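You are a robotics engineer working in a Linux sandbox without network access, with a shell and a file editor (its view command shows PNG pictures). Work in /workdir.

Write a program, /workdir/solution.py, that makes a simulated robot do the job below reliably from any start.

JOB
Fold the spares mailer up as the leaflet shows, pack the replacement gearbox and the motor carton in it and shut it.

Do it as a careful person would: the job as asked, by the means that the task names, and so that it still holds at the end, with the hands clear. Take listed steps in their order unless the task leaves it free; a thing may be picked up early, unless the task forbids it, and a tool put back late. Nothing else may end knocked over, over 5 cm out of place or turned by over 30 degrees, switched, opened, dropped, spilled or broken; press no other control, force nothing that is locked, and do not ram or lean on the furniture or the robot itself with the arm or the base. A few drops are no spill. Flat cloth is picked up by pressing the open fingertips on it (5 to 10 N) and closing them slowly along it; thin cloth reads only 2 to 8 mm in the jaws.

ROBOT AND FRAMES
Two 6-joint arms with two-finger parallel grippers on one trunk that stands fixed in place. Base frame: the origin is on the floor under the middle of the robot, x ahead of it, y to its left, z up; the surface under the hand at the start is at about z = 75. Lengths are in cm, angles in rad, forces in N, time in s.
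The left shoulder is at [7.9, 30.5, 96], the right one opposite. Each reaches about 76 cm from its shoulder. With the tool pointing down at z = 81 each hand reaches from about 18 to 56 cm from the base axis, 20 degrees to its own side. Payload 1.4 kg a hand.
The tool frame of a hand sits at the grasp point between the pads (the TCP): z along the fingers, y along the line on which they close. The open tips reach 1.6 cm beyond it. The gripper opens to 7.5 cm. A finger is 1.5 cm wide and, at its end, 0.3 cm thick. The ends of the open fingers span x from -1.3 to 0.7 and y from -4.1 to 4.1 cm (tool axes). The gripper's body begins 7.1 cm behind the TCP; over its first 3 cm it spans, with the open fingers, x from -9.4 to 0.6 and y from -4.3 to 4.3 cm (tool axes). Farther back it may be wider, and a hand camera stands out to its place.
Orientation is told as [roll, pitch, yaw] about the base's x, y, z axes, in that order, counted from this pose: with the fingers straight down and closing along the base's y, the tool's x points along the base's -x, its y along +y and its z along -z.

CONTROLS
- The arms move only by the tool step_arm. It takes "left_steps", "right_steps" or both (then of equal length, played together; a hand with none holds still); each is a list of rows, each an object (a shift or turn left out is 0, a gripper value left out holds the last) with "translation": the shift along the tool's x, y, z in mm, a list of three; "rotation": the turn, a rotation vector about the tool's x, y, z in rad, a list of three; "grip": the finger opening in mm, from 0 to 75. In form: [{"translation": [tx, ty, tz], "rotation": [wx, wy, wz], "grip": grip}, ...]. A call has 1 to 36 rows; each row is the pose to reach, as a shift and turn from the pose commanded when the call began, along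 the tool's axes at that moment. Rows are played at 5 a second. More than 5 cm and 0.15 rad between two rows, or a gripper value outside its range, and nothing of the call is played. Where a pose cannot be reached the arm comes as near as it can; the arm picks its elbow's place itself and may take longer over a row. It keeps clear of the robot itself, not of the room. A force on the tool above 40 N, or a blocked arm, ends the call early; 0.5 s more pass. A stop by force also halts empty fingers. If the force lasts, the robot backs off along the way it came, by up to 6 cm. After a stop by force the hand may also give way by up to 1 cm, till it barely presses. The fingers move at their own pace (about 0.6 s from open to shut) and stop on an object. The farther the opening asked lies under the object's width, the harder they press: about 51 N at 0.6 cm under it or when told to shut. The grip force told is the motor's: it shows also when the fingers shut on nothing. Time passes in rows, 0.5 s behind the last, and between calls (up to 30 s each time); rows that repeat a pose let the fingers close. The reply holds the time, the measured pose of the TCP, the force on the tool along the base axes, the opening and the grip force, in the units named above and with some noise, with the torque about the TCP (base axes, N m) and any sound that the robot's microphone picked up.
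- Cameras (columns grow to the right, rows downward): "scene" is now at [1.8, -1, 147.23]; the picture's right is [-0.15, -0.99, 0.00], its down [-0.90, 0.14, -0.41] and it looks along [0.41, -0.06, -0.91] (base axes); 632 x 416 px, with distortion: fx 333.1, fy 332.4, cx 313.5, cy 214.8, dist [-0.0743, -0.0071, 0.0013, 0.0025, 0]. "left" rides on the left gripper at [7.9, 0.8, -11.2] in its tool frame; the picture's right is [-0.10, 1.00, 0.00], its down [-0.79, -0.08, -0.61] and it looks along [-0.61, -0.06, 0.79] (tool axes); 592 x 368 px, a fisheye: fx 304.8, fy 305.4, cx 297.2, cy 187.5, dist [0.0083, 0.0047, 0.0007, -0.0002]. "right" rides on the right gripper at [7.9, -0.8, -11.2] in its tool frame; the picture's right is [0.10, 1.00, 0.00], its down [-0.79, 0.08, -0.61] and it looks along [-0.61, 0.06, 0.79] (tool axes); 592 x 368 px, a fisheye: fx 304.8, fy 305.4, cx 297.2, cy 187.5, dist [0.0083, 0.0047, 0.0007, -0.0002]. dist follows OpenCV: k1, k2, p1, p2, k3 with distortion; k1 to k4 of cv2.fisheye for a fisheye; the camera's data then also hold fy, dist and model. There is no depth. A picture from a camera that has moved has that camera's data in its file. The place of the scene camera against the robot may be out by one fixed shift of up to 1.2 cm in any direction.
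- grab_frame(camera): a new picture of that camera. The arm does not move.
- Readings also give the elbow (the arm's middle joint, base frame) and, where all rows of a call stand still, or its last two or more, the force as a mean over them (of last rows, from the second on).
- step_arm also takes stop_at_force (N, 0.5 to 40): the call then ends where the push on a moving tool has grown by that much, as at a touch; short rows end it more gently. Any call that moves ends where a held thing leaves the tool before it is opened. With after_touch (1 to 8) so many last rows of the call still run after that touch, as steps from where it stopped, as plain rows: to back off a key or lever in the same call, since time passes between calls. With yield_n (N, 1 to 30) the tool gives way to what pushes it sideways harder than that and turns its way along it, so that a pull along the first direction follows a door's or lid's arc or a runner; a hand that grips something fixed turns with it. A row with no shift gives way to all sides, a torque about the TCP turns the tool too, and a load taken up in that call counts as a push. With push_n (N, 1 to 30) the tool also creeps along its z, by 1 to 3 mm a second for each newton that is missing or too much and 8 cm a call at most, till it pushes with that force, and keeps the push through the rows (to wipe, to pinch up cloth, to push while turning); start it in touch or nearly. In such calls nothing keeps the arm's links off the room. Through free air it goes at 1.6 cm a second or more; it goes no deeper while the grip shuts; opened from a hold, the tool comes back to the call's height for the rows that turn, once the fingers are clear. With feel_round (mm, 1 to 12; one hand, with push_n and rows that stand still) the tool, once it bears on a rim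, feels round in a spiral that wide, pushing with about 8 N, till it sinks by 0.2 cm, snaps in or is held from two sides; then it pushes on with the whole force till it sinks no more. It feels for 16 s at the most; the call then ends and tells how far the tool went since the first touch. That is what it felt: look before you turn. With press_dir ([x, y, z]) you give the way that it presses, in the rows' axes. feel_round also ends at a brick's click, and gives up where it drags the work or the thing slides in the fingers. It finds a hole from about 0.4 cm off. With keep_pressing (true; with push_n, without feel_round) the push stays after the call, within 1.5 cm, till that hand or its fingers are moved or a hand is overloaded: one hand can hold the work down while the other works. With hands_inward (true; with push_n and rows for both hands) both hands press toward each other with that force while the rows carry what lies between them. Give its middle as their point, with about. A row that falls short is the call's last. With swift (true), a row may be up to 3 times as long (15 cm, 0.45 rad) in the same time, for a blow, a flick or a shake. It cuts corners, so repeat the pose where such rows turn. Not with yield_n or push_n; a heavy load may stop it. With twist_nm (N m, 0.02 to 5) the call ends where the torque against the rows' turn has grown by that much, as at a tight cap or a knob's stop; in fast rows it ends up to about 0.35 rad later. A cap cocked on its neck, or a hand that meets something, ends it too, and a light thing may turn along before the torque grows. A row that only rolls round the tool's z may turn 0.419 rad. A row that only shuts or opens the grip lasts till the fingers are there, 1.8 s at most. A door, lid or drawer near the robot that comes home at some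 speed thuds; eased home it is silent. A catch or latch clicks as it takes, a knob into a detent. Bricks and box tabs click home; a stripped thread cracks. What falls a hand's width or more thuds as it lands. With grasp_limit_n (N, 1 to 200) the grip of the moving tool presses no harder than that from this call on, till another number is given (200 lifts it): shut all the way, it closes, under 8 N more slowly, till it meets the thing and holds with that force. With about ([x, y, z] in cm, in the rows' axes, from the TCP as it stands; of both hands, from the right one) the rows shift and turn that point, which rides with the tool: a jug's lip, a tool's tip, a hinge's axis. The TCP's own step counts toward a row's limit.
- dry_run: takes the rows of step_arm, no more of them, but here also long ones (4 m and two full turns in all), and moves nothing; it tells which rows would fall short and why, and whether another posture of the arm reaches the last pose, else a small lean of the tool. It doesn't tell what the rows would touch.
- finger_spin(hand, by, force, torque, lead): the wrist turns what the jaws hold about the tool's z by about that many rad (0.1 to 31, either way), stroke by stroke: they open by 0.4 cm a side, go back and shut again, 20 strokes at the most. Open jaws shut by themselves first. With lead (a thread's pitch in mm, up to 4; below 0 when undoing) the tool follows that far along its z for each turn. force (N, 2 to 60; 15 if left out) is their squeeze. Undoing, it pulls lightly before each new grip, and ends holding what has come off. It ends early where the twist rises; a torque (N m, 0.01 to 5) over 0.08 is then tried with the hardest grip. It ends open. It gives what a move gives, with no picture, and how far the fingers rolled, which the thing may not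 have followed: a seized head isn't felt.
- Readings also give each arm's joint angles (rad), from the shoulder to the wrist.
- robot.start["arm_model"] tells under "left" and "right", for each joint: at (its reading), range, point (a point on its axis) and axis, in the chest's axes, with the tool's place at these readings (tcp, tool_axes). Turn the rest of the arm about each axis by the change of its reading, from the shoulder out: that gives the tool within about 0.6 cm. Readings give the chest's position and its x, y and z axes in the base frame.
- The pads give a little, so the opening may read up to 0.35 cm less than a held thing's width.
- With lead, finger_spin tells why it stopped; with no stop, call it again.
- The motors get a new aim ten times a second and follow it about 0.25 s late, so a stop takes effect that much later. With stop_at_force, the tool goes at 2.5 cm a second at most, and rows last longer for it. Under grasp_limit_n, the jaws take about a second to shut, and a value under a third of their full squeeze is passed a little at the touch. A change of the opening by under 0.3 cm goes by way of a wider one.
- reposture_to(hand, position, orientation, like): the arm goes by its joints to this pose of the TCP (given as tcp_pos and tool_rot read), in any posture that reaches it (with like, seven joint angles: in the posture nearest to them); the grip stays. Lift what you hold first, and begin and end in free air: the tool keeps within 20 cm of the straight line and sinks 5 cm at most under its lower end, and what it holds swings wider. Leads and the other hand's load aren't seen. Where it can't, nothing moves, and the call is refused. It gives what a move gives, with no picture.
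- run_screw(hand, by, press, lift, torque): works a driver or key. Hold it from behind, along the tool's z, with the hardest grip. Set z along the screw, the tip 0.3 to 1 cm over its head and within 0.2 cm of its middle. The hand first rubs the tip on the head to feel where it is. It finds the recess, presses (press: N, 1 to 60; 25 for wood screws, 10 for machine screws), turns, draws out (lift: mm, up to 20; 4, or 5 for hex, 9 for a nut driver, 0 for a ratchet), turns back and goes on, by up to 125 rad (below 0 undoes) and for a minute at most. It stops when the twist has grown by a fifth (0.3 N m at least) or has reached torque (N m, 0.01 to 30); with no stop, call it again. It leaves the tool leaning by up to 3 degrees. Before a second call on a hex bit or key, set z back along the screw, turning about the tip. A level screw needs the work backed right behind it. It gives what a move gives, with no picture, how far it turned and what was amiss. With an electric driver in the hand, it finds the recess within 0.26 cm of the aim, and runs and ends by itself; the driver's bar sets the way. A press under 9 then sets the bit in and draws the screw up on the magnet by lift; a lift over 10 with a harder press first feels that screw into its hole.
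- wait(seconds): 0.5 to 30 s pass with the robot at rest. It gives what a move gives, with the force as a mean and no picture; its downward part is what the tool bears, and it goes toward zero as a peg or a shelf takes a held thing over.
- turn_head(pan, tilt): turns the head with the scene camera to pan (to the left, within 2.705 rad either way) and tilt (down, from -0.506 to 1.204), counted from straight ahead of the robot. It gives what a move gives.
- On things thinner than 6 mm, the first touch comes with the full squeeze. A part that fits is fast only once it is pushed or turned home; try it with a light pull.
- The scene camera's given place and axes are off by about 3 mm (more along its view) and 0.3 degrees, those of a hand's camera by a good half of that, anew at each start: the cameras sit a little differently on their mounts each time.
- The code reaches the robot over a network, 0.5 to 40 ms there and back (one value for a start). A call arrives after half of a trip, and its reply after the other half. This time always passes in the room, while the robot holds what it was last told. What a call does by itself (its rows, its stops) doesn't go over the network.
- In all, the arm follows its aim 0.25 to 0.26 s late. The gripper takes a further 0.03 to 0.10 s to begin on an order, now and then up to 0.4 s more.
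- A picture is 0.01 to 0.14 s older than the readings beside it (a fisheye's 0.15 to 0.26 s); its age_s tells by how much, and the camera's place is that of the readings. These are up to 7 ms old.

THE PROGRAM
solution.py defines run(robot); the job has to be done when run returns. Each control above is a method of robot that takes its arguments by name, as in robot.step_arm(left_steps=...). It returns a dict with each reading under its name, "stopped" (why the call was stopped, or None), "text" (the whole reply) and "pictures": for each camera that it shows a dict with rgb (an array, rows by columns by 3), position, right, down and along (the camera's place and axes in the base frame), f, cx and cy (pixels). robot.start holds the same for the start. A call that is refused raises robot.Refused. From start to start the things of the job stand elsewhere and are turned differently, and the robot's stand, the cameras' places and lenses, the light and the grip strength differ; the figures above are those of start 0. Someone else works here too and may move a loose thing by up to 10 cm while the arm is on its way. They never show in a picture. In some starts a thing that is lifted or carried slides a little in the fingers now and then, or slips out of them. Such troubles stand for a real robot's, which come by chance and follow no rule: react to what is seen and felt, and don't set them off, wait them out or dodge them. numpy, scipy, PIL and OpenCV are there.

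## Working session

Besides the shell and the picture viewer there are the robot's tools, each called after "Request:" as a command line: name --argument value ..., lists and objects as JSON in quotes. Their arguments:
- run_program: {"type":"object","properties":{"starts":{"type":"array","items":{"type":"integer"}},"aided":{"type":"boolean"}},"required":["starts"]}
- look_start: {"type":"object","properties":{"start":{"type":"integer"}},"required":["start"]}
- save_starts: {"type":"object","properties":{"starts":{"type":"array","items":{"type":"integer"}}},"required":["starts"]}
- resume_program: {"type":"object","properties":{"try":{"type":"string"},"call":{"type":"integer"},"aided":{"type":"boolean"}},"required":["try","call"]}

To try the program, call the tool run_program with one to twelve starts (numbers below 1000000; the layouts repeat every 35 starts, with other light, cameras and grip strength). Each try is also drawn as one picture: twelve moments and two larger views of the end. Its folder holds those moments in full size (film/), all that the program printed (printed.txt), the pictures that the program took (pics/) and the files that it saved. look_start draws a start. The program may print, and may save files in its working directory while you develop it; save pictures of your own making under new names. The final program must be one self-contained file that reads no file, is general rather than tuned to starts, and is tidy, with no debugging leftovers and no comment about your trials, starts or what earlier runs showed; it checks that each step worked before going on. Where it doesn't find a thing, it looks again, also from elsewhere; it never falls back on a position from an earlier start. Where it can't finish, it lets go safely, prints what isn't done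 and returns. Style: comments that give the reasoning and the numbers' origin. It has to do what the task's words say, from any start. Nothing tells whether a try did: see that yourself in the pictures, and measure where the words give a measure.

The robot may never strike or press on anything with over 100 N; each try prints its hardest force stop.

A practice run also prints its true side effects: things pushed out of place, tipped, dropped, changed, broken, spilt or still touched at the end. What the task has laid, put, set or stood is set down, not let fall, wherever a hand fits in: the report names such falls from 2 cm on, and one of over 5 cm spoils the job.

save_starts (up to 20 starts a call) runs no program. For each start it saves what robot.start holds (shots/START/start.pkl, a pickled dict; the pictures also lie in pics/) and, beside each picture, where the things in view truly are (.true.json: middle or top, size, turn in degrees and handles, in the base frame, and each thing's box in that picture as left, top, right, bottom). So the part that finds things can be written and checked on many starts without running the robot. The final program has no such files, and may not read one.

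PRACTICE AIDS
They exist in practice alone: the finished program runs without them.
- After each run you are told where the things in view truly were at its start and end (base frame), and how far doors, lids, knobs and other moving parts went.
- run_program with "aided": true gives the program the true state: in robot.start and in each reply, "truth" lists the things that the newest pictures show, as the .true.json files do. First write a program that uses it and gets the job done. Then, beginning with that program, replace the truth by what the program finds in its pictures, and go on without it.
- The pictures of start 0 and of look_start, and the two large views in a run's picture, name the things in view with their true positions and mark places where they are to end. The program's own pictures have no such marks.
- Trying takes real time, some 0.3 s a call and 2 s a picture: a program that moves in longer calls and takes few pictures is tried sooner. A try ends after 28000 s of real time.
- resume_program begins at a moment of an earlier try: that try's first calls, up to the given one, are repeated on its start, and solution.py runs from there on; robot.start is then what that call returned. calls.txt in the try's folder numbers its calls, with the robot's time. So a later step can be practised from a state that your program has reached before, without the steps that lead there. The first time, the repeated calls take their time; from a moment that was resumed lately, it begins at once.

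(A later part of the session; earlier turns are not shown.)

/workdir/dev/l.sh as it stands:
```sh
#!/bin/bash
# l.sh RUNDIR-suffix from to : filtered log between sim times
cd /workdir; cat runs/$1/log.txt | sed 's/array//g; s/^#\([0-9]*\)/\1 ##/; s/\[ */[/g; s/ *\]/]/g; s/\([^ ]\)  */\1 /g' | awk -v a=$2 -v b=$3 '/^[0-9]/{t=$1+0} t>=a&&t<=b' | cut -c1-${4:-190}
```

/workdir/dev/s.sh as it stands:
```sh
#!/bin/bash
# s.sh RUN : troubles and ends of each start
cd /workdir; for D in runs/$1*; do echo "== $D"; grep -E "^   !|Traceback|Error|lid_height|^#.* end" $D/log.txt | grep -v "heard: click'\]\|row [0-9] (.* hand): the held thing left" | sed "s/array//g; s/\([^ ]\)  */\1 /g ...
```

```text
truly, parts that move: spares mailer front wall turns from 90 (shut) to 0 (open) degrees: 0 at the start, 0 to 147 on the way, 89.2 at the end; spares mailer right front ear turns from 90 (shut) to 0 (open) degrees: -0 at the start, -24.7 to 156.2 on the way, 89.4 at the end; spares mailer left front ear turns from 90 (shut) to 0 (open) degrees: -0 at the start, -24.7 to 151.7 on the way, 89.4 at the end; spares mailer tuck flap turns from 90 (shut) to 0 (open) degrees: -0 at the start, -1.7 to 116.2 on the way, 87.9 at the end; spares mailer right lid wing turns from 90 (shut) to 0 (open) degrees: 0 at the start, 0 to 162.9 on the way, 95.3 at the end; spares mailer lid turns from 90 (shut) to 0 (open) degrees: -0 at the start, -10.8 to 91.7 on the way, 91.7 at the end; spares mailer right outer wall turns from 90 (shut) to 0 (open) degrees: -0 at the start, -0 to 90.5 on the way, 89.6 at the end; spares mailer left outer wall turns from 90 (shut) to 0 (open) degrees: -0 at the start, -0 to 90.5 on the way, 89.6 at the end
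The mailer is folded, packed and shut.

start 203: the program ran to its end; ended at 645 s after 361 calls; force stops 0; side effects: none; picture: runs/064_start203/film.png
truly, at the start (base frame, cm): spares mailer middle [30.6, -6.0, 75.1], turned -64.0 degrees; replacement gearbox middle [49.3, 17.7, 76.0], turned -33.0 degrees; spares mailer inside top [31.0, -5.8, 75.3], turned -64.0 degrees; motor carton middle [45.4, -34.4, 76.0], turned 125.0 degrees; clipboard middle [40.5, 71.0, 75.9], turned -84.0 degrees; spares mailer left inner wall middle [22.5, 10.4, 75.1], turned to -0.0 degrees (shut 90.0, open 0.0); spares mailer left lid wing middle [39.7, 9.5, 75.1], turned to 0.0 degrees (shut 90.0, open 0.0); spares mailer right front ear middle [28.6, -18.7, 75.1], turned to -0.0 degrees (shut 90.0, open 0.0); spares mailer right inner wall middle [38.7, -22.3, 75.1], turned to -0.0 degrees (shut 90.0, open 0.0); spares mailer left wall top middle [23.9, 7.5, 75.1], turned to -0.0 degrees (shut 90.0, open 0.0); spares mailer left back ear middle [32.6, 6.7, 75.1], turned to 0.0 degrees (shut 90.0, open 0.0); spares mailer right wall top middle [37.3, -19.5, 75.1], turned to -0.0 degrees (shut 90.0, open 0.0); spares mailer left outer wall middle [25.3, 4.6, 75.1], turned to -0.0 degrees (shut 90.0, open 0.0); spares mailer right outer wall middle [35.8, -16.5, 75.1], turned to -0.0 degrees (shut 90.0, open 0.0)
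truly, at the end (base frame, cm): spares mailer middle [40.6, -0.8, 75.1], turned -178.0 degrees; replacement gearbox middle [41.2, -3.8, 76.3], turned -175.0 degrees; spares mailer inside top [40.6, -1.2, 75.3], turned -178.0 degrees; spares mailer back wall middle [40.7, -5.4, 78.1], turned to 91.1 degrees (shut 90.0, open 0.0); spares mailer right wall top middle [32.1, -1.1, 81.1], turned to 81.5 degrees (shut 90.0, open 0.0); spares mailer front wall middle [40.4, 3.9, 78.1], turned to 89.3 degrees (shut 90.0, open 0.0); spares mailer right lid wing middle [33.0, -1.2, 78.7], turned to 93.9 degrees (shut 90.0, open 0.0); spares mailer tuck flap middle [40.4, 3.6, 78.0], turned to 87.7 degrees (shut 90.0, open 0.0); spares mailer right outer wall middle [31.7, -1.1, 78.1], turned to 89.6 degrees (shut 90.0, open 0.0); spares mailer lid middle [40.6, -0.8, 80.8], turned to 91.8 degrees (shut 90.0, open 0.0)
truly, parts that move: spares mailer left inner wall turns from 90 (shut) to 0 (open) degrees: -0 at the start, -0 to 109.1 on the way, 98.2 at the end; spares mailer left lid wing turns from 90 (shut) to 0 (open) degrees: 0 at the start, 0 to 165.1 on the way, 96.2 at the end; spares mailer right front ear turns from 90 (shut) to 0 (open) degrees: -0 at the start, -23.8 to 153.4 on the way, 89.4 at the end; spares mailer right inner wall turns from 90 (shut) to 0 (open) degrees: -0 at the start, -0 to 108.9 on the way, 97.8 at the end; spares mailer left wall top turns from 90 (shut) to 0 (open) degrees: -0 at the start, -0 to 94.6 on the way, 81.1 at the end; spares mailer left back ear turns from 90 (shut) to 0 (open) degrees: 0 at the start, -16.3 to 143.8 on the way, 89.4 at the end; spares mailer right wall top turns from 90 (shut) to 0 (open) degrees: -0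 at the start, -0 to 93.9 on the way, 81.5 at the end; spares mailer left outer wall turns from 90 (shut) to 0 (open) degrees: -0 at the start, -0 to 90.5 on the way, 89.6 at the end
The mailer is folded, packed and shut.

start 204: the program ran to its end; ended at 635 s after 349 calls; force stops 0; side effects: none; picture: runs/064_start204/film.png
truly, at the start (base frame, cm): spares mailer middle [39.5, -19.2, 75.1], turned -121.0 degrees; replacement gearbox middle [37.3, 4.3, 76.0], turned -29.0 degrees; spares mailer inside top [39.9, -19.4, 75.3], turned -121.0 degrees; motor carton middle [50.5, -46.1, 76.0], turned 72.0 degrees; spares mailer right inner wall middle [30.1, -34.8, 75.1], turned to -0.0 degrees (shut 90.0, open 0.0); spares mailer right wall top middle [31.7, -32.1, 75.1], turned to -0.0 degrees (shut 90.0, open 0.0); spares mailer right outer wall middle [33.4, -29.3, 75.1], turned to -0.0 degrees (shut 90.0, open 0.0); clipboard middle [45.5, 66.0, 75.9], turned -84.0 degrees; spares mailer right front ear middle [27.7, -24.3, 75.1], turned to -0.0 degrees (shut 90.0, open 0.0); spares mailer right back ear middle [40.5, -32.0, 75.1], turned to 0.0 degrees (shut 90.0, open 0.0); spares mailer right lid wing middle [47.3, -35.3, 75.1], turned to 0.0 degrees (shut 90.0, open 0.0)
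truly, at the end (base frame, cm): spares mailer middle [40.3, 0.3, 75.1], turned -176.0 degrees; replacement gearbox middle [41.2, -2.6, 76.3], turned -171.0 degrees; spares mailer inside top [40.3, -0.1, 75.3], turned -176.0 degrees; motor carton middle [40.0, 1.6, 76.3], turned -176.0 degrees; spares mailer right back ear middle [31.9, -2.8, 77.9], turned to 89.4 degrees (shut 90.0, open 0.0); spares mailer front wall middle [39.9, 5.0, 78.1], turned to 89.1 degrees (shut 90.0, open 0.0); spares mailer right wall top middle [31.8, -0.3, 81.1], turned to 80.0 degrees (shut 90.0, open 0.0); spares mailer tuck flap middle [39.9, 4.7, 78.0], turned to 87.9 degrees (shut 90.0, open 0.0); spares mailer back wall middle [40.6, -4.2, 78.1], turned to 91.3 degrees (shut 90.0, open 0.0); spares mailer right lid wing middle [32.8, -0.4, 78.7], turned to 95.2 degrees (shut 90.0, open 0.0); spares mailer right outer wall middle [31.4, -0.3, 78.1], turned to 89.6 degrees (shut 90.0, open 0.0); spares mailer right inner wall middle [32.1, -0.2, 78.3], turned to 99.2 degrees (shut 90.0, open 0.0); spares mailer lid middle [40.3, 0.3, 80.8], turned to 91.7 degrees (shut 90.0, open 0.0)
truly, parts that move: spares mailer right inner wall turns from 90 (shut) to 0 (open) degrees: -0 at the start, -0 to 110.7 on the way, 99.2 at the end; spares mailer right wall top turns from 90 (shut) to 0 (open) degrees: -0 at the start, -0 to 95.4 on the way, 80 at the end; spares mailer right outer wall turns from 90 (shut) to 0 (open) degrees: -0 at the start, -0 to 90.4 on the way, 89.6 at the end; spares mailer right front ear turns from 90 (shut) to 0 (open) degrees: -0 at the start, -24.5 to 151.4 on the way, 89.4 at the end; spares mailer right back ear turns from 90 (shut) to 0 (open) degrees: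 0 at the start, -19.6 to 144.5 on the way, 89.4 at the end; spares mailer right lid wing turns from 90 (shut) to 0 (open) degrees: 0 at the start, 0 to 164.5 on the way, 95.2 at the end; spares mailer front wall turns from 90 (shut) to 0 (open) degrees: 0 at the start, 0 to 147 on the way, 89.1 at the end; spares mailer back wall turns from 90 (shut) to 0 (open) degrees: -0 at the start, -0 to 144.8 on the way, 91.3 at the end
The mailer is folded, packed and shut.

start 205: the program ran to its end; ended at 579 s after 362 calls; force stops 0; side effects: none; picture: runs/064_start205/film.png
truly, at the start (base frame, cm): spares mailer middle [39.6, 2.0, 75.1], turned -20.0 degrees; replacement gearbox middle [35.9, 38.8, 76.0], turned -97.0 degrees; spares mailer inside top [39.7, 2.4, 75.3], turned -20.0 degrees; motor carton middle [31.5, -11.8, 76.0], turned -51.0 degrees; spares mailer front wall middle [37.0, -5.0, 75.1], turned to 0.0 degrees (shut 90.0, open 0.0); spares mailer left front ear middle [27.2, -1.3, 75.1], turned to -0.0 degrees (shut 90.0, open 0.0); spares mailer left lid wing middle [35.6, 19.5, 75.1], turned to 0.0 degrees (shut 90.0, open 0.0); spares mailer right front ear middle [46.8, -8.6, 75.1], turned to -0.0 degrees (shut 90.0, open 0.0); spares mailer left outer wall middle [28.5, 6.2, 75.1], turned to -0.0 degrees (shut 90.0, open 0.0); spares mailer left back ear middle [32.3, 12.7, 75.1], turned to 0.0 degrees (shut 90.0, open 0.0); spares mailer left wall top middle [25.4, 7.3, 75.1], turned to -0.0 degrees (shut 90.0, open 0.0); spares mailer lid middle [44.8, 16.2, 75.1], turned to -0.0 degrees (shut 90.0, open 0.0); spares mailer tuck flap middle [47.3, 22.8, 75.1], turned to -0.0 degrees (shut 90.0, open 0.0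); spares mailer left inner wall middle [22.5, 8.4, 75.1], turned to -0.0 degrees (shut 90.0, open 0.0); spares mailer right outer wall middle [50.7, -2.1, 75.1], turned to -0.0 degrees (shut 90.0, open 0.0); spares mailer back wall middle [42.2, 9.2, 75.1], turned to -0.0 degrees (shut 90.0, open 0.0)
truly, at the end (base frame, cm): spares mailer middle [43.4, 2.0, 75.1], turned -82.0 degrees; replacement gearbox middle [36.8, 43.5, 76.0], turned -179.0 degrees; spares mailer inside top [43.8, 2.1, 75.3], turned -82.0 degrees; motor carton middle [54.7, -24.8, 76.0], turned 0.0 degrees; spares mailer left inner wall middle [40.8, 20.1, 75.3], turned to 0.1 degrees (shut 90.0, open 0.0); spares mailer left lid wing middle [47.6, 12.5, 85.5], turned to -0.0 degrees (shut 90.0, open 0.0); spares mailer left wall top middle [41.3, 16.9, 75.2], turned to 0.2 degrees (shut 90.0, open 0.0); spares mailer left front ear middle [39.4, 10.0, 78.1], turned to 90.9 degrees (shut 90.0, open 0.0); spares mailer left outer wall middle [41.7, 13.7, 75.2], turned to 0.8 degrees (shut 90.0, open 0.0); spares mailer right inner wall middle [45.2, -10.7, 79.4], turned to 64.2 degrees (shut 90.0, open 0.0); spares mailer right wall top middle [45.5, -12.5, 77.0], turned to 52.9 degrees (shut 90.0, open 0.0); spares mailer left back ear middle [45.1, 10.9, 78.2], turned to 87.4 degrees (shut 90.0, open 0.0); spares mailer right lid wing middle [50.3, -6.9, 85.5], turned to 1.5 degrees (shut 90.0, open 0.0); spares mailer right front ear middle [41.8, -6.8, 78.1], turned to 89.3 degrees (shut 90.0, open 0.0); spares mailer tuck flap middle [49.6, 2.9, 92.5], turned to -1.0 degrees (shut 90.0, open 0.0); spares mailer right outer wall middle [45.0, -9.6, 75.9], turned to 15.0 degrees (shut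 90.0, open 0.0)
truly, parts that move: spares mailer front wall turns from 90 (shut) to 0 (open) degrees: 0 at the start, 0 to 143.4 on the way, 85.9 at the end; spares mailer left front ear turns from 90 (shut) to 0 (open) degrees: -0 at the start, -14.5 to 152.9 on the way, 90.9 at the end; spares mailer left lid wing turns from 90 (shut) to 0 (open) degrees: 0 at the start, 0 to 0.2 on the way, -0 at the end; spares mailer right front ear turns from 90 (shut) to 0 (open) degrees: -0 at the start, -14.5 to 149.8 on the way, 89.3 at the end; spares mailer left outer wall turns from 90 (shut) to 0 (open) degrees: -0 at the start, -0 to 8.4 on the way, 0.8 at the end; spares mailer left back ear turns from 90 (shut) to 0 (open) degrees: 0 at the start, -17.4 to 147.4 on the way, 87.4 at the end; spares mailer left wall top turns from 90 (shut) to 0 (open) degrees: -0 at the start, -0 to 0.3 on the way, 0.2 at the end; spares mailer lid turns from 90 (shut) to 0 (open) degrees: -0 at the start, -9.6 to 38 on the way, 2.1 at the end
Could not roll the right wall: the right outer wall stays at 17 degrees.
Not done either: roll the left wall, fold the left wing, fold the right wing, pack the gearbox, pack the motor carton, see that the gearbox still lies clear of the wings, see that the wings still clear the walls, fold the tuck flap, lower the lid, shut the lid

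start 206: the program ran to its end; ended at 632 s after 357 calls; force stops 0; side effects: none; picture: runs/064_start206/film.png
truly, at the start (base frame, cm): spares mailer middle [45.7, 17.6, 75.1], turned -134.0 degrees; replacement gearbox middle [45.8, 35.8, 76.0], turned -157.0 degrees; spares mailer inside top [45.9, 17.3, 75.3], turned -134.0 degrees; motor carton middle [41.4, -9.5, 76.0], turned 146.0 degrees; spares mailer front wall middle [40.2, 22.9, 75.1], turned to 0.0 degrees (shut 90.0, open 0.0); spares mailer right front ear middle [33.0, 15.2, 75.1], turned to -0.0 degrees (shut 90.0, open 0.0); spares mailer left front ear middle [47.6, 30.3, 75.1], turned to -0.0 degrees (shut 90.0, open 0.0); spares mailer right outer wall middle [37.4, 9.1, 75.1], turned to -0.0 degrees (shut 90.0, open 0.0); spares mailer right wall top middle [35.1, 6.8, 75.1], turned to -0.0 degrees (shut 90.0, open 0.0); spares mailer right inner wall middle [32.9, 4.5, 75.1], turned to -0.0 degrees (shut 90.0, open 0.0); spares mailer left outer wall middle [53.9, 26.1, 75.1], turned to -0.0 degrees (shut 90.0, open 0.0); spares mailer left wall top middle [56.2, 28.4, 75.1], turned to -0.0 degrees (shut 90.0, open 0.0); spares mailer right back ear middle [43.7, 4.9, 75.1], turned to 0.0 degrees (shut 90.0, open 0.0); spares mailer back wall middle [51.1, 12.3, 75.1], turned to -0.0 degrees (shut 90.0, open 0.0); spares mailer left inner wall middle [58.4, 30.7, 75.1], turned to -0.0 degrees (shut 90.0, open 0.0); spares mailer left back ear middle [58.3, 19.9, 75.1], turned to 0.0 degrees (shut 90.0, open 0.0)
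truly, at the end (base frame, cm): spares mailer middle [40.2, 0.2, 75.1], turned -175.0 degrees; replacement gearbox middle [40.9, -2.8, 76.3], turned 6.0 degrees; spares mailer inside top [40.3, -0.2, 75.3], turned -175.0 degrees; motor carton middle [40.0, 1.3, 76.3], turned -175.0 degrees; spares mailer right back ear middle [31.9, -3.0, 77.9], turned to 89.4 degrees (shut 90.0, open 0.0); spares mailer right wall top middle [31.7, -0.5, 81.1], turned to 83.4 degrees (shut 90.0, open 0.0); spares mailer front wall middle [39.9, 4.9, 78.1], turned to 89.1 degrees (shut 90.0, open 0.0); spares mailer back wall middle [40.6, -4.4, 78.1], turned to 91.3 degrees (shut 90.0, open 0.0); spares mailer tuck flap middle [39.9, 4.6, 78.0], turned to 87.9 degrees (shut 90.0, open 0.0); spares mailer right lid wing middle [32.9, -0.6, 78.7], turned to 99.5 degrees (shut 90.0, open 0.0); spares mailer right outer wall middle [31.4, -0.5, 78.1], turned to 89.6 degrees (shut 90.0, open 0.0); spares mailer right inner wall middle [32.1, -0.4, 78.3], turned to 95.9 degrees (shut 90.0, open 0.0); spares mailer lid middle [40.2, 0.2, 80.8], turned to 91.7 degrees (shut 90.0, open 0.0)
truly, parts that move: spares mailer front wall turns from 90 (shut) to 0 (open) degrees: 0 at the start, 0 to 147.4 on the way, 89.1 at the end; spares mailer right front ear turns from 90 (shut) to 0 (open) degrees: -0 at the start, -25.7 to 144.9 on the way, 89.3 at the end; spares mailer left front ear turns from 90 (shut) to 0 (open) degrees: -0 at the start, -25.7 to 154.7 on the way, 89.4 at the end; spares mailer right outer wall turns from 90 (shut) to 0 (open) degrees: -0 at the start, -0 to 90.5 on the way, 89.6 at the end; spares mailer right wall top turns from 90 (shut) to 0 (open) degrees: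 -0 at the start, -0 to 89.2 on the way, 83.4 at the end; spares mailer right inner wall turns from 90 (shut) to 0 (open) degrees: -0 at the start, -0 to 110.5 on the way, 95.9 at the end; spares mailer left outer wall turns from 90 (shut) to 0 (open) degrees: -0 at the start, -0 to 90.5 on the way, 89.6 at the end; spares mailer left wall top turns from 90 (shut) to 0 (open) degrees: -0 at the start, -0 to 89.5 on the way, 82.9 at the end
The mailer is folded, packed and shut.

start 207: the program ran to its end; ended at 630 s after 356 calls; force stops 0; side effects: none; picture: runs/064_start207/film.png
truly, at the start (base frame, cm): spares mailer middle [45.7, 11.2, 75.1], turned -124.0 degrees; replacement gearbox middle [36.4, 30.0, 76.0], turned -160.0 degrees; spares mailer inside top [46.1, 11.0, 75.3], turned -124.0 degrees; motor carton middle [39.6, -17.4, 76.0], turned -36.0 degrees; spares mailer front wall middle [39.5, 15.5, 75.1], turned to 0.0 degrees (shut 90.0, open 0.0); spares mailer left front ear middle [45.5, 24.1, 75.1], turned to -0.0 degrees (shut 90.0, open 0.0); spares mailer right front ear middle [33.7, 6.7, 75.1], turned to -0.0 degrees (shut 90.0, open 0.0); spares mailer left outer wall middle [52.4, 21.0, 75.1], turned to -0.0 degrees (shut 90.0, open 0.0); spares mailer right outer wall middle [39.1, 1.5, 75.1], turned to -0.0 degrees (shut 90.0, open 0.0); spares mailer left wall top middle [54.2, 23.7, 75.1], turned to -0.0 degrees (shut 90.0, open 0.0); spares mailer right wall top middle [37.2, -1.2, 75.1], turned to -0.0 degrees (shut 90.0, open 0.0); spares mailer left inner wall middle [56.0, 26.4, 75.1], turned to -0.0 degrees (shut 90.0, open 0.0); spares mailer back wall middle [52.0, 7.0, 75.1], turned to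 -0.0 degrees (shut 90.0, open 0.0); spares mailer left back ear middle [57.8, 15.7, 75.1], turned to 0.0 degrees (shut 90.0, open 0.0); spares mailer right inner wall middle [35.4, -3.9, 75.1], turned to -0.0 degrees (shut 90.0, open 0.0); spares mailer right back ear middle [46.0, -1.6, 75.1], turned to 0.0 degrees (shut 90.0, open 0.0)
truly, at the end (base frame, cm): spares mailer middle [40.4, 0.6, 75.1], turned -177.0 degrees; replacement gearbox middle [40.7, -2.5, 76.3], turned 2.0 degrees; spares mailer inside top [40.4, 0.2, 75.3], turned -177.0 degrees; motor carton middle [39.9, 1.8, 76.3], turned 5.0 degrees; spares mailer front wall middle [40.1, 5.2, 78.1], turned to 91.3 degrees (shut 90.0, open 0.0); spares mailer tuck flap middle [40.1, 4.9, 78.0], turned to 85.7 degrees (shut 90.0, open 0.0); spares mailer right wall top middle [31.8, 0.2, 81.1], turned to 80.0 degrees (shut 90.0, open 0.0); spares mailer right back ear middle [32.0, -2.5, 78.0], turned to 89.4 degrees (shut 90.0, open 0.0); spares mailer back wall middle [40.6, -4.1, 78.1], turned to 89.3 degrees (shut 90.0, open 0.0); spares mailer right inner wall middle [32.2, 0.2, 78.3], turned to 99.2 degrees (shut 90.0, open 0.0); spares mailer right outer wall middle [31.5, 0.1, 78.1], turned to 89.6 degrees (shut 90.0, open 0.0); spares mailer lid middle [40.4, 0.4, 80.8], turned to 93.6 degrees (shut 90.0, open 0.0); spares mailer right lid wing middle [33.0, -0.2, 78.7], turned to 98.1 degrees (shut 90.0, open 0.0)
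truly, parts that move: spares mailer front wall turns from 90 (shut) to 0 (open) degrees: 0 at the start, 0 to 145.6 on the way, 91.3 at the end; spares mailer left front ear turns from 90 (shut) to 0 (open) degrees: -0 at the start, -20.9 to 155.7 on the way, 89.4 at the end; spares mailer right front ear turns from 90 (shut) to 0 (open) degrees: -0 at the start, -20.9 to 151.4 on the way, 89.4 at the end; spares mailer left outer wall turns from 90 (shut) to 0 (open) degrees: -0 at the start, -0 to 90.5 on the way, 89.6 at the end; spares mailer right outer wall turns from 90 (shut) to 0 (open) degrees: -0 at the start, -0 to 90.4 on the way, 89.6 at the end; spares mailer left wall top turns from 90 (shut) to 0 (open) degrees: -0 at the start, -0 to 92.5 on the way, 79.1 at the end; spares mailer right wall top turns from 90 (shut) to 0 (open) degrees: -0 at the start, -0 to 93.1 on the way, 80 at the end; spares mailer left inner wall turns from 90 (shut) to 0 (open) degrees: -0 at the start, -0 to 110.8 on the way, 100.1 at the end
The mailer is folded, packed and shut.

start 208: the program ran to its end; ended at 643 s after 364 calls; force stops 0; side effects: none; picture: runs/064_start208/film.png
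truly, at the start (base frame, cm): spares mailer middle [40.7, 4.6, 75.1], turned -82.0 degrees; replacement gearbox middle [45.7, 29.4, 76.0], turned -69.0 degrees; spares mailer inside top [41.1, 4.7, 75.3], turned -82.0 degrees; motor carton middle [29.8, -10.0, 76.0], turned -40.0 degrees; spares mailer right front ear middle [34.7, -6.8, 75.1], turned to -0.0 degrees (shut 90.0, open 0.0); spares mailer right outer wall middle [42.3, -7.1, 75.1], turned to -0.0 degrees (shut 90.0, open 0.0); spares mailer right wall top middle [42.7, -10.3, 75.1], turned to -0.0 degrees (shut 90.0, open 0.0); spares mailer right inner wall middle [43.2, -13.5, 75.1], turned to -0.0 degrees (shut 90.0, open 0.0); spares mailer front wall middle [33.2, 3.6, 75.1], turned to 0.0 degrees (shut 90.0, open 0.0); spares mailer right back ear middle [49.5, -4.8, 75.1], turned to 0.0 degrees (shut 90.0, open 0.0); spares mailer back wall middle [48.3, 5.6, 75.1], turned to -0.0 degrees (shut 90.0, open 0.0); spares mailer left front ear middle [31.9, 14.0, 75.1], turned to -0.0 degrees (shut 90.0, open 0.0); spares mailer right lid wing middle [56.9, -3.1, 75.1], turned to 0.0 degrees (shut 90.0, open 0.0); spares mailer left outer wall middle [39.1, 16.3, 75.1], turned to -0.0 degrees (shut 90.0, open 0.0); spares mailer lid middle [55.6, 6.6, 75.1], turned to -0.0 degrees (shut 90.0, open 0.0); spares mailer left back ear middle [46.7, 16.0, 75.1], turned to 0.0 degrees (shut 90.0, open 0.0)
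truly, at the end (base frame, cm): spares mailer middle [40.4, -0.9, 75.1], turned 178.0 degrees; replacement gearbox middle [40.7, -3.8, 76.3], turned -178.0 degrees; spares mailer inside top [40.4, -1.3, 75.3], turned 178.0 degrees; spares mailer right wall top middle [31.9, -0.5, 81.1], turned to 79.8 degrees (shut 90.0, open 0.0); spares mailer front wall middle [40.6, 3.7, 78.1], turned to 90.8 degrees (shut 90.0, open 0.0); spares mailer tuck flap middle [40.6, 3.4, 78.0], turned to 86.2 degrees (shut 90.0, open 0.0); spares mailer back wall middle [40.2, -5.5, 78.1], turned to 89.8 degrees (shut 90.0, open 0.0); spares mailer right back ear middle [31.8, -3.2, 78.0], turned to 89.4 degrees (shut 90.0, open 0.0); spares mailer right outer wall middle [31.6, -0.5, 78.1], turned to 89.6 degrees (shut 90.0, open 0.0); spares mailer right inner wall middle [32.3, -0.5, 78.3], turned to 99.4 degrees (shut 90.0, open 0.0); spares mailer right lid wing middle [32.8, -0.9, 78.7], turned to 92.2 degrees (shut 90.0, open 0.0); spares mailer lid middle [40.4, -1.0, 80.8], turned to 93.2 degrees (shut 90.0, open 0.0)
truly, parts that move: spares mailer right front ear turns from 90 (shut) to 0 (open) degrees: -0 at the start, -20.7 to 154.8 on the way, 89.4 at the end; spares mailer right outer wall turns from 90 (shut) to 0 (open) degrees: -0 at the start, -0 to 90.5 on the way, 89.6 at the end; spares mailer right wall top turns from 90 (shut) to 0 (open) degrees: -0 at the start, -0 to 94.4 on the way, 79.8 at the end; spares mailer right inner wall turns from 90 (shut) to 0 (open) degrees: -0 at the start, -0 to 109.9 on the way, 99.4 at the end; spares mailer front wall turns from 90 (shut) to 0 (open) degrees: 0 at the start, 0 to 145.6 on the way, 90.8 at the end; spares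 mailer right back ear turns from 90 (shut) to 0 (open) degrees: 0 at the start, -19.2 to 136.6 on the way, 89.4 at the end; spares mailer back wall turns from 90 (shut) to 0 (open) degrees: -0 at the start, -0.1 to 144.6 on the way, 89.8 at the end; spares mailer left front ear turns from 90 (shut) to 0 (open) degrees: -0 at the start, -20.7 to 149.4 on the way, 89.4 at the end
The mailer is folded, packed and shut.

start 209: the program ran to its end; ended at 612 s after 350 calls; force stops 0; side effects: none; picture: runs/064_start209/film.png
truly, at the start (base frame, cm): spares mailer middle [36.2, -10.7, 75.1], turned -145.0 degrees; replacement gearbox middle [46.1, 23.2, 76.0], turned -29.0 degrees; spares mailer inside top [36.5, -11.0, 75.3], turned -145.0 degrees; motor carton middle [31.0, -39.9, 76.0], turned 43.0 degrees; spares mailer right back ear middle [32.0, -22.8, 75.1], turned to 0.0 degrees (shut 90.0, open 0.0); spares mailer right lid wing middle [36.9, -28.6, 75.1], turned to 0.0 degrees (shut 90.0, open 0.0); spares mailer right outer wall middle [26.6, -17.5, 75.1], turned to -0.0 degrees (shut 90.0, open 0.0); spares mailer right wall top middle [23.9, -19.4, 75.1], turned to -0.0 degrees (shut 90.0, open 0.0); spares mailer back wall middle [40.6, -16.9, 75.1], turned to -0.0 degrees (shut 90.0, open 0.0); spares mailer right inner wall middle [21.3, -21.2, 75.1], turned to -0.0 degrees (shut 90.0, open 0.0); spares mailer lid middle [44.9, -22.9, 75.1], turned to -0.0 degrees (shut 90.0, open 0.0); spares mailer right front ear middle [23.4, -10.6, 75.1], turned to -0.0 degrees (shut 90.0, open 0.0); spares mailer tuck flap middle [49.0, -28.7, 75.1], turned to -0.0 degrees (shut 90.0, open 0.0); spares mailer front wall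 middle [31.9, -4.5, 75.1], turned to 0.0 degrees (shut 90.0, open 0.0); spares mailer left back ear middle [49.1, -10.7, 75.1], turned to 0.0 degrees (shut 90.0, open 0.0); spares mailer left lid wing middle [52.9, -17.2, 75.1], turned to 0.0 degrees (shut 90.0, open 0.0)
truly, at the end (base frame, cm): spares mailer middle [40.7, -0.4, 75.1], turned -176.0 degrees; replacement gearbox middle [41.5, -3.4, 76.3], turned -173.0 degrees; spares mailer inside top [40.7, -0.8, 75.3], turned -176.0 degrees; spares mailer front wall middle [40.3, 4.3, 78.1], turned to 89.3 degrees (shut 90.0, open 0.0); spares mailer tuck flap middle [40.4, 4.0, 78.0], turned to 87.7 degrees (shut 90.0, open 0.0); spares mailer right back ear middle [32.4, -3.7, 77.9], turned to 89.4 degrees (shut 90.0, open 0.0); spares mailer right wall top middle [32.2, -1.1, 81.1], turned to 79.8 degrees (shut 90.0, open 0.0); spares mailer back wall middle [41.1, -5.0, 78.1], turned to 91.1 degrees (shut 90.0, open 0.0); spares mailer right lid wing middle [33.3, -1.2, 78.7], turned to 96.4 degrees (shut 90.0, open 0.0); spares mailer right outer wall middle [31.9, -1.1, 78.1], turned to 89.6 degrees (shut 90.0, open 0.0); spares mailer right inner wall middle [32.6, -1.0, 78.3], turned to 99.4 degrees (shut 90.0, open 0.0); spares mailer lid middle [40.7, -0.5, 80.8], turned to 91.8 degrees (shut 90.0, open 0.0)
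truly, parts that move: spares mailer right back ear turns from 90 (shut) to 0 (open) degrees: 0 at the start, -11.2 to 148.5 on the way, 89.4 at the end; spares mailer right lid wing turns from 90 (shut) to 0 (open) degrees: 0 at the start, 0 to 164.4 on the way, 96.4 at the end; spares mailer right outer wall turns from 90 (shut) to 0 (open) degrees: -0 at the start, -0 to 90.4 on the way, 89.6 at the end; spares mailer right wall top turns from 90 (shut) to 0 (open) degrees: -0 at the start, -0 to 94.1 on the way, 79.8 at the end; spares mailer back wall turns from 90 (shut) to 0 (open) degrees: -0 at the start, -0 to 141.6 on the way, 91.1 at the end; spares mailer right inner wall turns from 90 (shut) to 0 (open) degrees: -0 at the start, -0 to 110.9 on the way, 99.4 at the end; spares mailer lid turns from 90 (shut) to 0 (open) degrees: -0 at the start, -8.2 to 91.8 on the way, 91.8 at the end; spares mailer right front ear turns from 90 (shut) to 0 (open) degrees: -0 at the start, -22.3 to 151 on the way, 89.4 at the end
The mailer is folded, packed and shut.

start 210: the program ran to its end; ended at 626 s after 345 calls; force stops 0; side effects: none; picture: runs/064_start210/film.png
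truly, at the start (base frame, cm): spares mailer middle [33.2, -15.6, 75.1], turned 154.0 degrees; replacement gearbox middle [44.2, 22.8, 76.0], turned -78.0 degrees; spares mailer inside top [33.1, -16.0, 75.3], turned 154.0 degrees; motor carton middle [33.6, -43.9, 76.0], turned -156.0 degrees; spares mailer right front ear middle [27.0, -4.4, 75.1], turned to -0.0 degrees (shut 90.0, open 0.0); spares mailer left lid wing middle [35.6, -33.4, 75.1], turned to 0.0 degrees (shut 90.0, open 0.0); spares mailer right outer wall middle [22.6, -10.5, 75.1], turned to -0.0 degrees (shut 90.0, open 0.0); spares mailer right wall top middle [19.6, -9.1, 75.1], turned to -0.0 degrees (shut 90.0, open 0.0); spares mailer front wall middle [36.5, -8.8, 75.1], turned to 0.0 degrees (shut 90.0, open 0.0); spares mailer right inner wall middle [16.7, -7.7, 75.1], turned to -0.0 degrees (shut 90.0, open 0.0); spares mailer tuck flap middle [23.7, -35.5, 75.1], turned to -0.0 degrees (shut 90.0, open 0.0); spares mailer lid middle [26.7, -29.2, 75.1], turned to -0.0 degrees (shut 90.0, open 0.0); spares mailer left back ear middle [39.5, -26.8, 75.1], turned to 0.0 degrees (shut 90.0, open 0.0); spares mailer back wall middle [29.9, -22.5, 75.1], turned to -0.0 degrees (shut 90.0, open 0.0); spares mailer right back ear middle [20.5, -17.8, 75.1], turned to 0.0 degrees (shut 90.0, open 0.0); spares mailer right lid wing middle [17.9, -24.9, 75.1], turned to 0.0 degrees (shut 90.0, open 0.0)
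truly, at the end (base frame, cm): spares mailer middle [40.6, -0.8, 75.1], turned -176.0 degrees; replacement gearbox middle [40.8, -3.8, 76.3], turned -174.0 degrees; spares mailer inside top [40.6, -1.2, 75.3], turned -176.0 degrees; spares mailer right back ear middle [32.3, -3.9, 77.9], turned to 89.4 degrees (shut 90.0, open 0.0); spares mailer right wall top middle [32.1, -1.3, 81.1], turned to 85.6 degrees (shut 90.0, open 0.0); spares mailer back wall middle [40.9, -5.3, 78.1], turned to 91.3 degrees (shut 90.0, open 0.0); spares mailer front wall middle [40.3, 3.9, 78.1], turned to 89.2 degrees (shut 90.0, open 0.0); spares mailer tuck flap middle [40.3, 3.6, 78.0], turned to 87.9 degrees (shut 90.0, open 0.0); spares mailer right lid wing middle [33.1, -1.5, 78.7], turned to 94.4 degrees (shut 90.0, open 0.0); spares mailer right outer wall middle [31.8, -1.4, 78.1], turned to 89.5 degrees (shut 90.0, open 0.0); spares mailer right inner wall middle [32.5, -1.3, 78.2], turned to 93.7 degrees (shut 90.0, open 0.0); spares mailer lid middle [40.6, -0.8, 80.8], turned to 91.7 degrees (shut 90.0, open 0.0)
truly, parts that move: spares mailer right front ear turns from 90 (shut) to 0 (open) degrees: -0 at the start, -19.7 to 153.1 on the way, 89.3 at the end; spares mailer left lid wing turns from 90 (shut) to 0 (open) degrees: 0 at the start, 0 to 166.1 on the way, 98.5 at the end; spares mailer right outer wall turns from 90 (shut) to 0 (open) degrees: -0 at the start, -0 to 90.5 on the way, 89.5 at the end; spares mailer right wall top turns from 90 (shut) to 0 (open) degrees: -0 at the start, -0 to 96.3 on the way, 85.6 at the end; spares mailer front wall turns from 90 (shut) to 0 (open) degrees: 0 at the start, -0.1 to 145.2 on the way, 89.2 at the end; spares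 mailer right inner wall turns from 90 (shut) to 0 (open) degrees: -0 at the start, -0 to 112.3 on the way, 93.7 at the end; spares mailer tuck flap turns from 90 (shut) to 0 (open) degrees: -0 at the start, -1.3 to 116.3 on the way, 87.9 at the end; spares mailer lid turns from 90 (shut) to 0 (open) degrees: -0 at the start, -10.8 to 91.7 on the way, 91.7 at the end
The mailer is folded, packed and shut.

start 211: the program ran to its end; ended at 616 s after 343 calls; force stops 0; side effects: none; picture: runs/064_start211/film.png
truly, at the start (base frame, cm): spares mailer middle [46.6, 8.8, 75.1], turned -93.0 degrees; replacement gearbox middle [57.3, 32.6, 76.0], turned 154.0 degrees; spares mailer inside top [47.0, 8.7, 75.3], turned -93.0 degrees; motor carton middle [53.3, -35.0, 76.0], turned 53.0 degrees; spares mailer left inner wall middle [47.6, 27.0, 75.1], turned to -0.0 degrees (shut 90.0, open 0.0); packing box middle [3.0, 73.0, 79.0], turned 3.0 degrees; packing box lid middle [2.5, 82.0, 89.0], turned to 105.0 degrees (shut 0.0, open 120.0); spares mailer left wall top middle [47.4, 23.8, 75.1], turned to -0.0 degrees (shut 90.0, open 0.0); spares mailer left front ear middle [39.8, 19.7, 75.1], turned to -0.0 degrees (shut 90.0, open 0.0); spares mailer left outer wall middle [47.3, 20.5, 75.1], turned to -0.0 degrees (shut 90.0, open 0.0); clipboard middle [55.5, 81.0, 75.9], turned -84.0 degrees
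truly, at the end (base frame, cm): spares mailer middle [40.7, 0.2, 75.1], turned -178.0 degrees; replacement gearbox middle [41.1, -2.9, 76.3], turned 2.0 degrees; spares mailer inside top [40.7, -0.2, 75.3], turned -178.0 degrees; spares mailer front wall middle [40.6, 4.9, 78.1], turned to 89.1 degrees (shut 90.0, open 0.0); spares mailer right front ear middle [32.1, 2.6, 78.0], turned to 89.4 degrees (shut 90.0, open 0.0); spares mailer tuck flap middle [40.6, 4.6, 78.0], turned to 87.9 degrees (shut 90.0, open 0.0); spares mailer right wall top middle [32.2, -0.1, 81.1], turned to 80.3 degrees (shut 90.0, open 0.0); spares mailer right back ear middle [32.3, -2.6, 77.9], turned to 89.4 degrees (shut 90.0, open 0.0); spares mailer back wall middle [40.9, -4.4, 78.1], turned to 91.3 degrees (shut 90.0, open 0.0); spares mailer right lid wing middle [33.2, -0.2, 78.7], turned to 94.0 degrees (shut 90.0, open 0.0); spares mailer right inner wall middle [32.6, 0.0, 78.3], turned to 98.9 degrees (shut 90.0, open 0.0); spares mailer lid middle [40.7, 0.2, 80.8], turned to 91.7 degrees (shut 90.0, open 0.0); spares mailer right outer wall middle [31.9, -0.1, 78.1], turned to 89.6 degrees (shut 90.0, open 0.0)
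truly, parts that move: spares mailer left inner wall turns from 90 (shut) to 0 (open) degrees: -0 at the start, -0 to 110.1 on the way, 99.3 at the end; packing box lid turns from 0 (shut) to 120 (open) degrees: 105 at the start, 105 to 105 on the way, 105 at the end; spares mailer left wall top turns from 90 (shut) to 0 (open) degrees: -0 at the start, -0 to 95.1 on the way, 79.9 at the end; spares mailer left front ear turns from 90 (shut) to 0 (open) degrees: -0 at the start, -13.8 to 141.6 on the way, 89.4 at the end; spares mailer left outer wall turns from 90 (shut) to 0 (open) degrees: -0 at the start, -0 to 90.4 on the way, 89.6 at the end; spares mailer front wall turns from 90 (shut) to 0 (open) degrees: 0 at the start, 0 to 143.1 on the way, 89.1 at the end; spares mailer left back ear turns from 90 (shut) to 0 (open) degrees: 0 at the start, -13.9 to 153.6 on the way, 89.4 at the end; spares mailer right inner wall turns from 90 (shut) to 0 (open) degrees: -0 at the start, -0 to 108.2 on the way, 98.9 at the end
The mailer is folded, packed and shut.
```

```bash
cd /workdir; dev/s.sh 064 130 | grep -v "lid_height\| end "; for s in 201 205; do t=$(grep -m1 "^#.*side_wall" runs/064_start$s/log.txt | sed 's/^#\([0-9]*\).*/\1/'); dev/l.sh 064_start$s $t $((t+85)) 190 | grep -v "withdraw"; echo; done
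```

```text
== runs/064_start200
== runs/064_start201
   ! 303.4 call 194 ['stopped (right hand): the held thing left the tool; the commanded pose is now the measured one']
   ! FAILED check+4 the right outer wall stays at 49 degrees
   ! FAILED check+4 the right outer wall stays at 24 degrees
   ! FAILED check+4 the right outer wall stays at 11 degrees
   ! FAILED check+4 the right outer wall stays at 13 degrees
   ! FAILED check+4 the right outer wall stays at 5 degrees
   ! FAILED insist+14 the right outer wall stays at 5 degrees
== runs/064_start202
   ! view not learnt left
   ! 44.1 call 35 ['stopped in row 16 (left hand): the force on the tool passed its limit at 40 N (the readings are from after the
== runs/064_start203
== runs/064_start204
== runs/064_start205
   ! FAILED check+4 the right outer wall stays at 49 degrees
   ! FAILED check+4 the right outer wall stays at 25 degrees
   ! FAILED check+4 the right outer wall stays at 13 degrees
   ! FAILED check+4 the right outer wall stays at 6 degrees
   ! FAILED check+4 the right outer wall stays at 17 degrees
   ! FAILED insist+14 the right outer wall stays at 17 degrees
== runs/064_start206
== runs/064_start207
== runs/064_start208
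== runs/064_start209
== runs/064_start210
   ! view not learnt left
== runs/064_start211
278 ears+13: R[14.9 1.1 1.8]F[3 2 3]w0.00 | rfe=86
278 look call 175 pic 42 cost 2 at [43.4 -0.3] -89 err [0.9 0.5] -0.2 rfe:87 rbe:84
278 ## call 175 side_wall('right',) M[42.5, -0.8, 75.2] -89.0 t0 F=88 B=74 lfe=93 lbe=79 rfe=86 rbe=83
279 hold+20: L[3.7 5. 3.8]F[-1 0 -13]w0.24 | 
282 side_wall+5: R[10.5 -10.9 9.9]F[0 0 0]w0.00 | 
283 side_wall+6: R[10.6 -4.8 10.3]F[0 0 0]w0.00 | M[42.5, -0.8, 75.3] -89.0 t2 B=93 LID=3 rw=4
285 side_wall+7: R[15.9 -8.4 9.1]F[0 0 0]w0.00 | M[42.5, -0.8, 75.2] -89.0 t0 B=85 rw=2
287 roll+5: R[24. 1.5 1.8]F[0 0 0]w0.00 | 
288 roll+7: L[4.1 4.8 4.7]F[-1 0 -1]w0.24 | M[42.6, -0.8, 76.4] -89.0 t8 lo=8
289 roll+8: R[19. 1.6 1.1]F[1 1 1]w0.00 | 
291 roll+9: L[3.7 4.9 3.8]F[0 0 -12]w0.24 | M[42.7, -0.8, 75.2] -89.0 t0 lo=1 ro=9 rt=5 ri=4
294 roll+17: R[8.2 0.2 9.5]F[1 1 1]w0.00 | rfe=90 rbe=90 ro=90 rt=8
294 roll+23: R[8.9 0.1 8.4]F[-2 -1 -3]w6.56 | rt=30 ri=14
295 roll+23: R[7.7 0.1 6.8]F[-1 -1 -3]w6.56 | rt=59
296 roll+23: R[7.5 0.1 5.7]F[-1 -1 -3]w6.56 | rt=76
297 roll+23: R[7.5 0.1 4.8]F[-1 -1 -4]w5.56 | ro=87 rt=90 ri=16
298 roll+23: R[6.9 0.2 4.2]F[1 0 -3]w4.16 | ri=34
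299 roll+23: R[7.5 0.2 3.6]F[1 0 -3]w3.16 | ro=90 rt=94 ri=51
300 roll+23: R[7.9 0.2 2.5]F[2 0 -2]w2.40 | ri=68
   ! 301.3 call 192 ['stopped in row 7 (right hand): the held thing left the tool; the commanded pose is now the measured one']
   ! 303.4 call 194 ['stopped (right hand): the held thing left the tool; the commanded pose is now the measured one']
306 _play+27: L[3.7 4.9 3.7]F[0 0 -12]w0.24 R[8.2 0.3 2.7]F[1 1 1]w1.24 | rt=70 ri=108
306 roll+26: R[8.2 0.3 2.7]F[1 1 1]w1.24 | 
308 roll+29: R[8.5 0.9 1.7]F[1 0 -4]w0.88 | ri=112
309 roll+30: R[8.4 0.9 1.6]F[0 0 0]w1.00 | ri=110
311 roll+32: R[8.3 0.6 2.]F[1 1 3]w3.48 | ri=94
313 roll+33: R[17. 3. 10.1]F[0 0 0]w3.48 | rfe=86 ro=51 rt=51 ri=64
313 look call 200 pic 43 cost 5 at [43.5 -0.2] -90 err [0.8 0.7] -1.0 B:82 LID:3 ro:49 rt:45(51) ri:60(64)
   ! FAILED check+4 the right outer wall stays at 49 degrees
325 look call 207 pic 44 cost 4 at [43.5 -0.4] -90 err [0.8 0.5] 0.2 
330 hold+11: L[7. 5.3 8.9]F[0 0 -1]w3.52 | 
331 hold+12: L[3.6 5. 3.9]F[0 0 -1]w3.52 | 
332 hold+13: L[3.5 4.9 3.9]F[0 0 -1]w0.24 | B=83
332 look call 211 pic 45 cost 1 at [43.6 -0.2] -88 err [0.8 0.5] -0.2 
334 hold+20: L[3.7 5. 3.7]F[-1 0 -13]w0.24 | 
337 side_wall+5: R[10.5 -11. 9.8]F[0 0 0]w0.00 | 
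338 side_wall+6: R[10.7 -4.7 10.4]F[-1 0 0]w0.00 | M[42.7, -0.7, 75.4] -88.0 t3 F=91 B=92 rbe=87 rw=4
340 side_wall+7: R[16.1 -8.5 9.1]F[0 0 0]w0.00 | M[42.7, -0.7, 75.2] -88.0 t0 F=88 B=85 rbe=83 rw=2
342 roll+5: R[23.9 1.5 1.8]F[0 0 1]w0.00 | 
344 roll+7: L[4.1 4.8 4.6]F[-1 0 0]w0.24 | M[42.8, -0.7, 76.4] -88.0 t8 lo=8
345 roll+8: R[19. 1.6 1.2]F[0 0 0]w0.00 | 
346 roll+9: L[3.8 5. 3.8]F[-1 0 -13]w0.24 | M[42.8, -0.5, 75.1] -88.0 t0 lo=1
349 roll+17: R[8. 0.5 9.7]F[0 0 0]w0.00 | 
350 roll+23: R[9. 0.3 8.1]F[-1 -1 -2]w6.56 | 
351 roll+23: R[8.8 0.2 6.9]F[-5 -4 -7]w6.56 | rbe=80 ro=45 rt=69 ri=50
352 roll+23: R[9.8 0.1 5.2]F[-7 -3 -7]w6.56 | rbe=75 ro=26 rt=82 ri=44
353 roll+23: R[10.3 -0. 4.1]F[-9 -3 -7]w5.52 | rbe=88 ro=16 rt=94 ri=47
354 roll+23: R[9.5 -0.1 4.3]F[-8 -3 -7]w4.28 | B=82 rfe=92 rbe=91 ro=21 rt=92 ri=49
355 roll+23: R[9.2 -0.1 4.3]F[-7 -3 -9]w3.28 | rfe=90
356 roll+23: R[9.5 -0.2 4.]F[-7 -5 -14]w2.48 | rfe=80 rbe=83 ro=12
358 roll+26: R[9.6 -0.4 4.7]F[-3 0 -2]w0.92 | rfe=72 ro=5 rt=71 ri=71
360 roll+29: R[9.6 -0.3 4.5]F[-3 -2 -11]w0.96 | 
362 roll+29: R[9.6 -0.2 4.3]F[-2 -1 -16]w0.96 | 

316 ears+13: R[14.9 1.1 1.7]F[2 1 3]w0.00 | rfe=89
316 look call 198 pic 47 cost 3 at [43. 0.6] 271 err [0.8 -0.6] -0.4 rfe:87 rbe:79
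316 ## call 198 side_wall('right',) M[42.2, 1.2, 75.2] -89.0 t0 F=88 B=75 lfe=91 lbe=88 rfe=89 rbe=78
318 hold+20: L[3.7 5.2 3.7]F[-1 -1 -13]w0.25 | 
320 side_wall+5: R[10.6 -11. 10.3]F[0 0 0]w0.00 | 
322 side_wall+6: R[10.7 -4.7 10.3]F[0 0 0]w0.00 | M[42.2, 1.2, 75.3] -89.0 t2 F=90 B=93 LID=2 rw=5
324 side_wall+7: R[15.9 -8.5 9.1]F[0 1 0]w0.00 | M[42.2, 1.2, 75.2] -89.0 t0 F=88 B=86 rw=2
325 roll+5: R[23.8 1.4 1.9]F[1 1 1]w0.00 | 
327 roll+7: L[4.1 4.9 4.7]F[-2 -1 -1]w0.25 | M[42.3, 1.2, 76.4] -89.0 t8 lo=8
328 roll+8: R[19. 1.5 1.2]F[1 0 1]w0.00 | 
330 roll+9: L[3.7 5.2 3.6]F[-1 0 -13]w0.25 | M[42.3, 1.1, 75.2] -89.0 t0 lo=1 ro=10 rt=6 ri=5
333 roll+17: R[8.3 0.3 9.7]F[-1 0 0]w0.00 | B=81 rbe=90 ro=90 rt=8
334 roll+23: R[8.8 0.2 8.3]F[-1 -1 -3]w6.54 | rt=34 ri=13
335 roll+23: R[7.7 0.1 6.7]F[0 0 -2]w6.54 | rt=60
336 roll+23: R[7.5 0.1 5.6]F[1 0 -2]w6.54 | rt=77
337 roll+23: R[7.6 0.2 4.9]F[0 -1 -4]w5.55 | ro=86 rt=86 ri=21
338 roll+23: R[7.3 0. 4.3]F[1 0 -3]w3.97 | rt=82 ri=44
339 roll+23: R[7.6 0. 3.7]F[1 0 -3]w3.19 | ro=90 rt=89 ri=54
340 roll+23: R[8. 0.2 2.5]F[1 0 -2]w2.39 | ri=74
   ! 341.4 call 215 ['stopped in row 5 (right hand): the held thing left the tool; the commanded pose is now the measured one']
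346 _play+27: L[3.6 5.2 3.7]F[-1 0 -13]w0.25 R[8.5 0.1 2.7]F[0 1 1]w0.90 | rt=69 ri=111
346 roll+26: R[8.5 0.1 2.7]F[0 1 1]w0.90 | 
349 roll+29: R[8.5 0.9 1.5]F[1 0 -4]w0.93 | 
350 roll+30: R[8.4 0.9 1.6]F[0 -1 0]w0.93 | 
352 roll+32: R[8.4 0.6 2.]F[1 1 3]w3.53 | rt=65 ri=98
353 roll+33: R[17. 2.8 10.2]F[0 0 0]w3.53 | ro=51 rt=49 ri=64
353 look call 223 pic 48 cost 5 at [43. 0.7] 270 err [0.7 -0.5] -0.8 B:80 LID:4 rbe:79(89) ro:49 rt:47 ri:56(64)
   ! FAILED check+4 the right outer wall stays at 49 degrees
366 look call 230 pic 49 cost 3 at [43.1 0.6] 270 err [0.8 -0.5] -0.5 rt:50
371 hold+11: L[7. 5.2 8.9]F[0 0 -1]w3.50 | 
372 hold+12: L[3.8 4.9 3.9]F[-1 0 -2]w3.50 | 
373 hold+13: L[3.6 4.9 4.]F[-1 0 -2]w0.25 | 
373 look call 234 pic 50 cost 2 at [43.3 0.7] 272 err [0.8 -0.5] -0.3 
375 hold+20: L[3.7 5.3 3.7]F[-1 0 -13]w0.25 | 
378 side_wall+5: R[10.6 -11. 10.3]F[-1 -1 -1]w0.00 | 
380 side_wall+6: R[10.7 -4.9 10.4]F[-1 0 0]w0.00 | M[42.4, 1.3, 75.4] -88.0 t3 F=90 B=92 rbe=87 rw=4 ro=48
382 side_wall+7: R[15.9 -8.4 9.1]F[0 1 0]w0.00 | M[42.5, 1.3, 75.2] -88.0 t0 F=87 B=85 rbe=81 rw=2
383 roll+5: R[23.9 1.5 2.]F[0 0 0]w0.00 | 
385 roll+7: L[4.2 4.9 4.7]F[-2 0 -1]w0.25 | M[42.5, 1.3, 76.4] -88.0 t8 lo=8
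386 roll+8: R[19. 1.7 1.3]F[0 -1 0]w0.00 | 
388 roll+9: L[3.7 5.2 3.7]F[-1 0 -13]w0.25 | M[42.5, 1.4, 75.2] -88.0 t0 lo=1
391 roll+17: R[7.9 0.2 10.2]F[-1 -1 -2]w0.00 | 
392 roll+23: R[9.1 0.3 7.8]F[-1 -1 -2]w6.48 | 
393 roll+23: R[8.8 0.3 6.8]F[-4 -3 -7]w6.48 | ro=43 rt=65 ri=55
393 roll+23: R[9.8 0.1 5.2]F[-7 -3 -7]w6.51 | rbe=73 ro=24 rt=81 ri=46
395 roll+23: R[10.3 -0. 4.1]F[-9 -3 -7]w5.58 | rbe=87 ro=16 rt=89 ri=51
396 roll+23: R[9.9 -0. 4.1]F[-8 -2 -7]w4.22 | rfe=86
397 roll+23: R[9.5 -0.1 4.2]F[-7 -2 -8]w3.29 | ro=19 ri=49
398 roll+23: R[9.4 -0.1 4.1]F[-6 -4 -13]w2.54 | rfe=82 rbe=83 ro=14 rt=92
401 roll+26: R[8.7 -0.5 5.1]F[-1 0 -2]w0.93 | B=83 rbe=79 rt=69 ri=72
```

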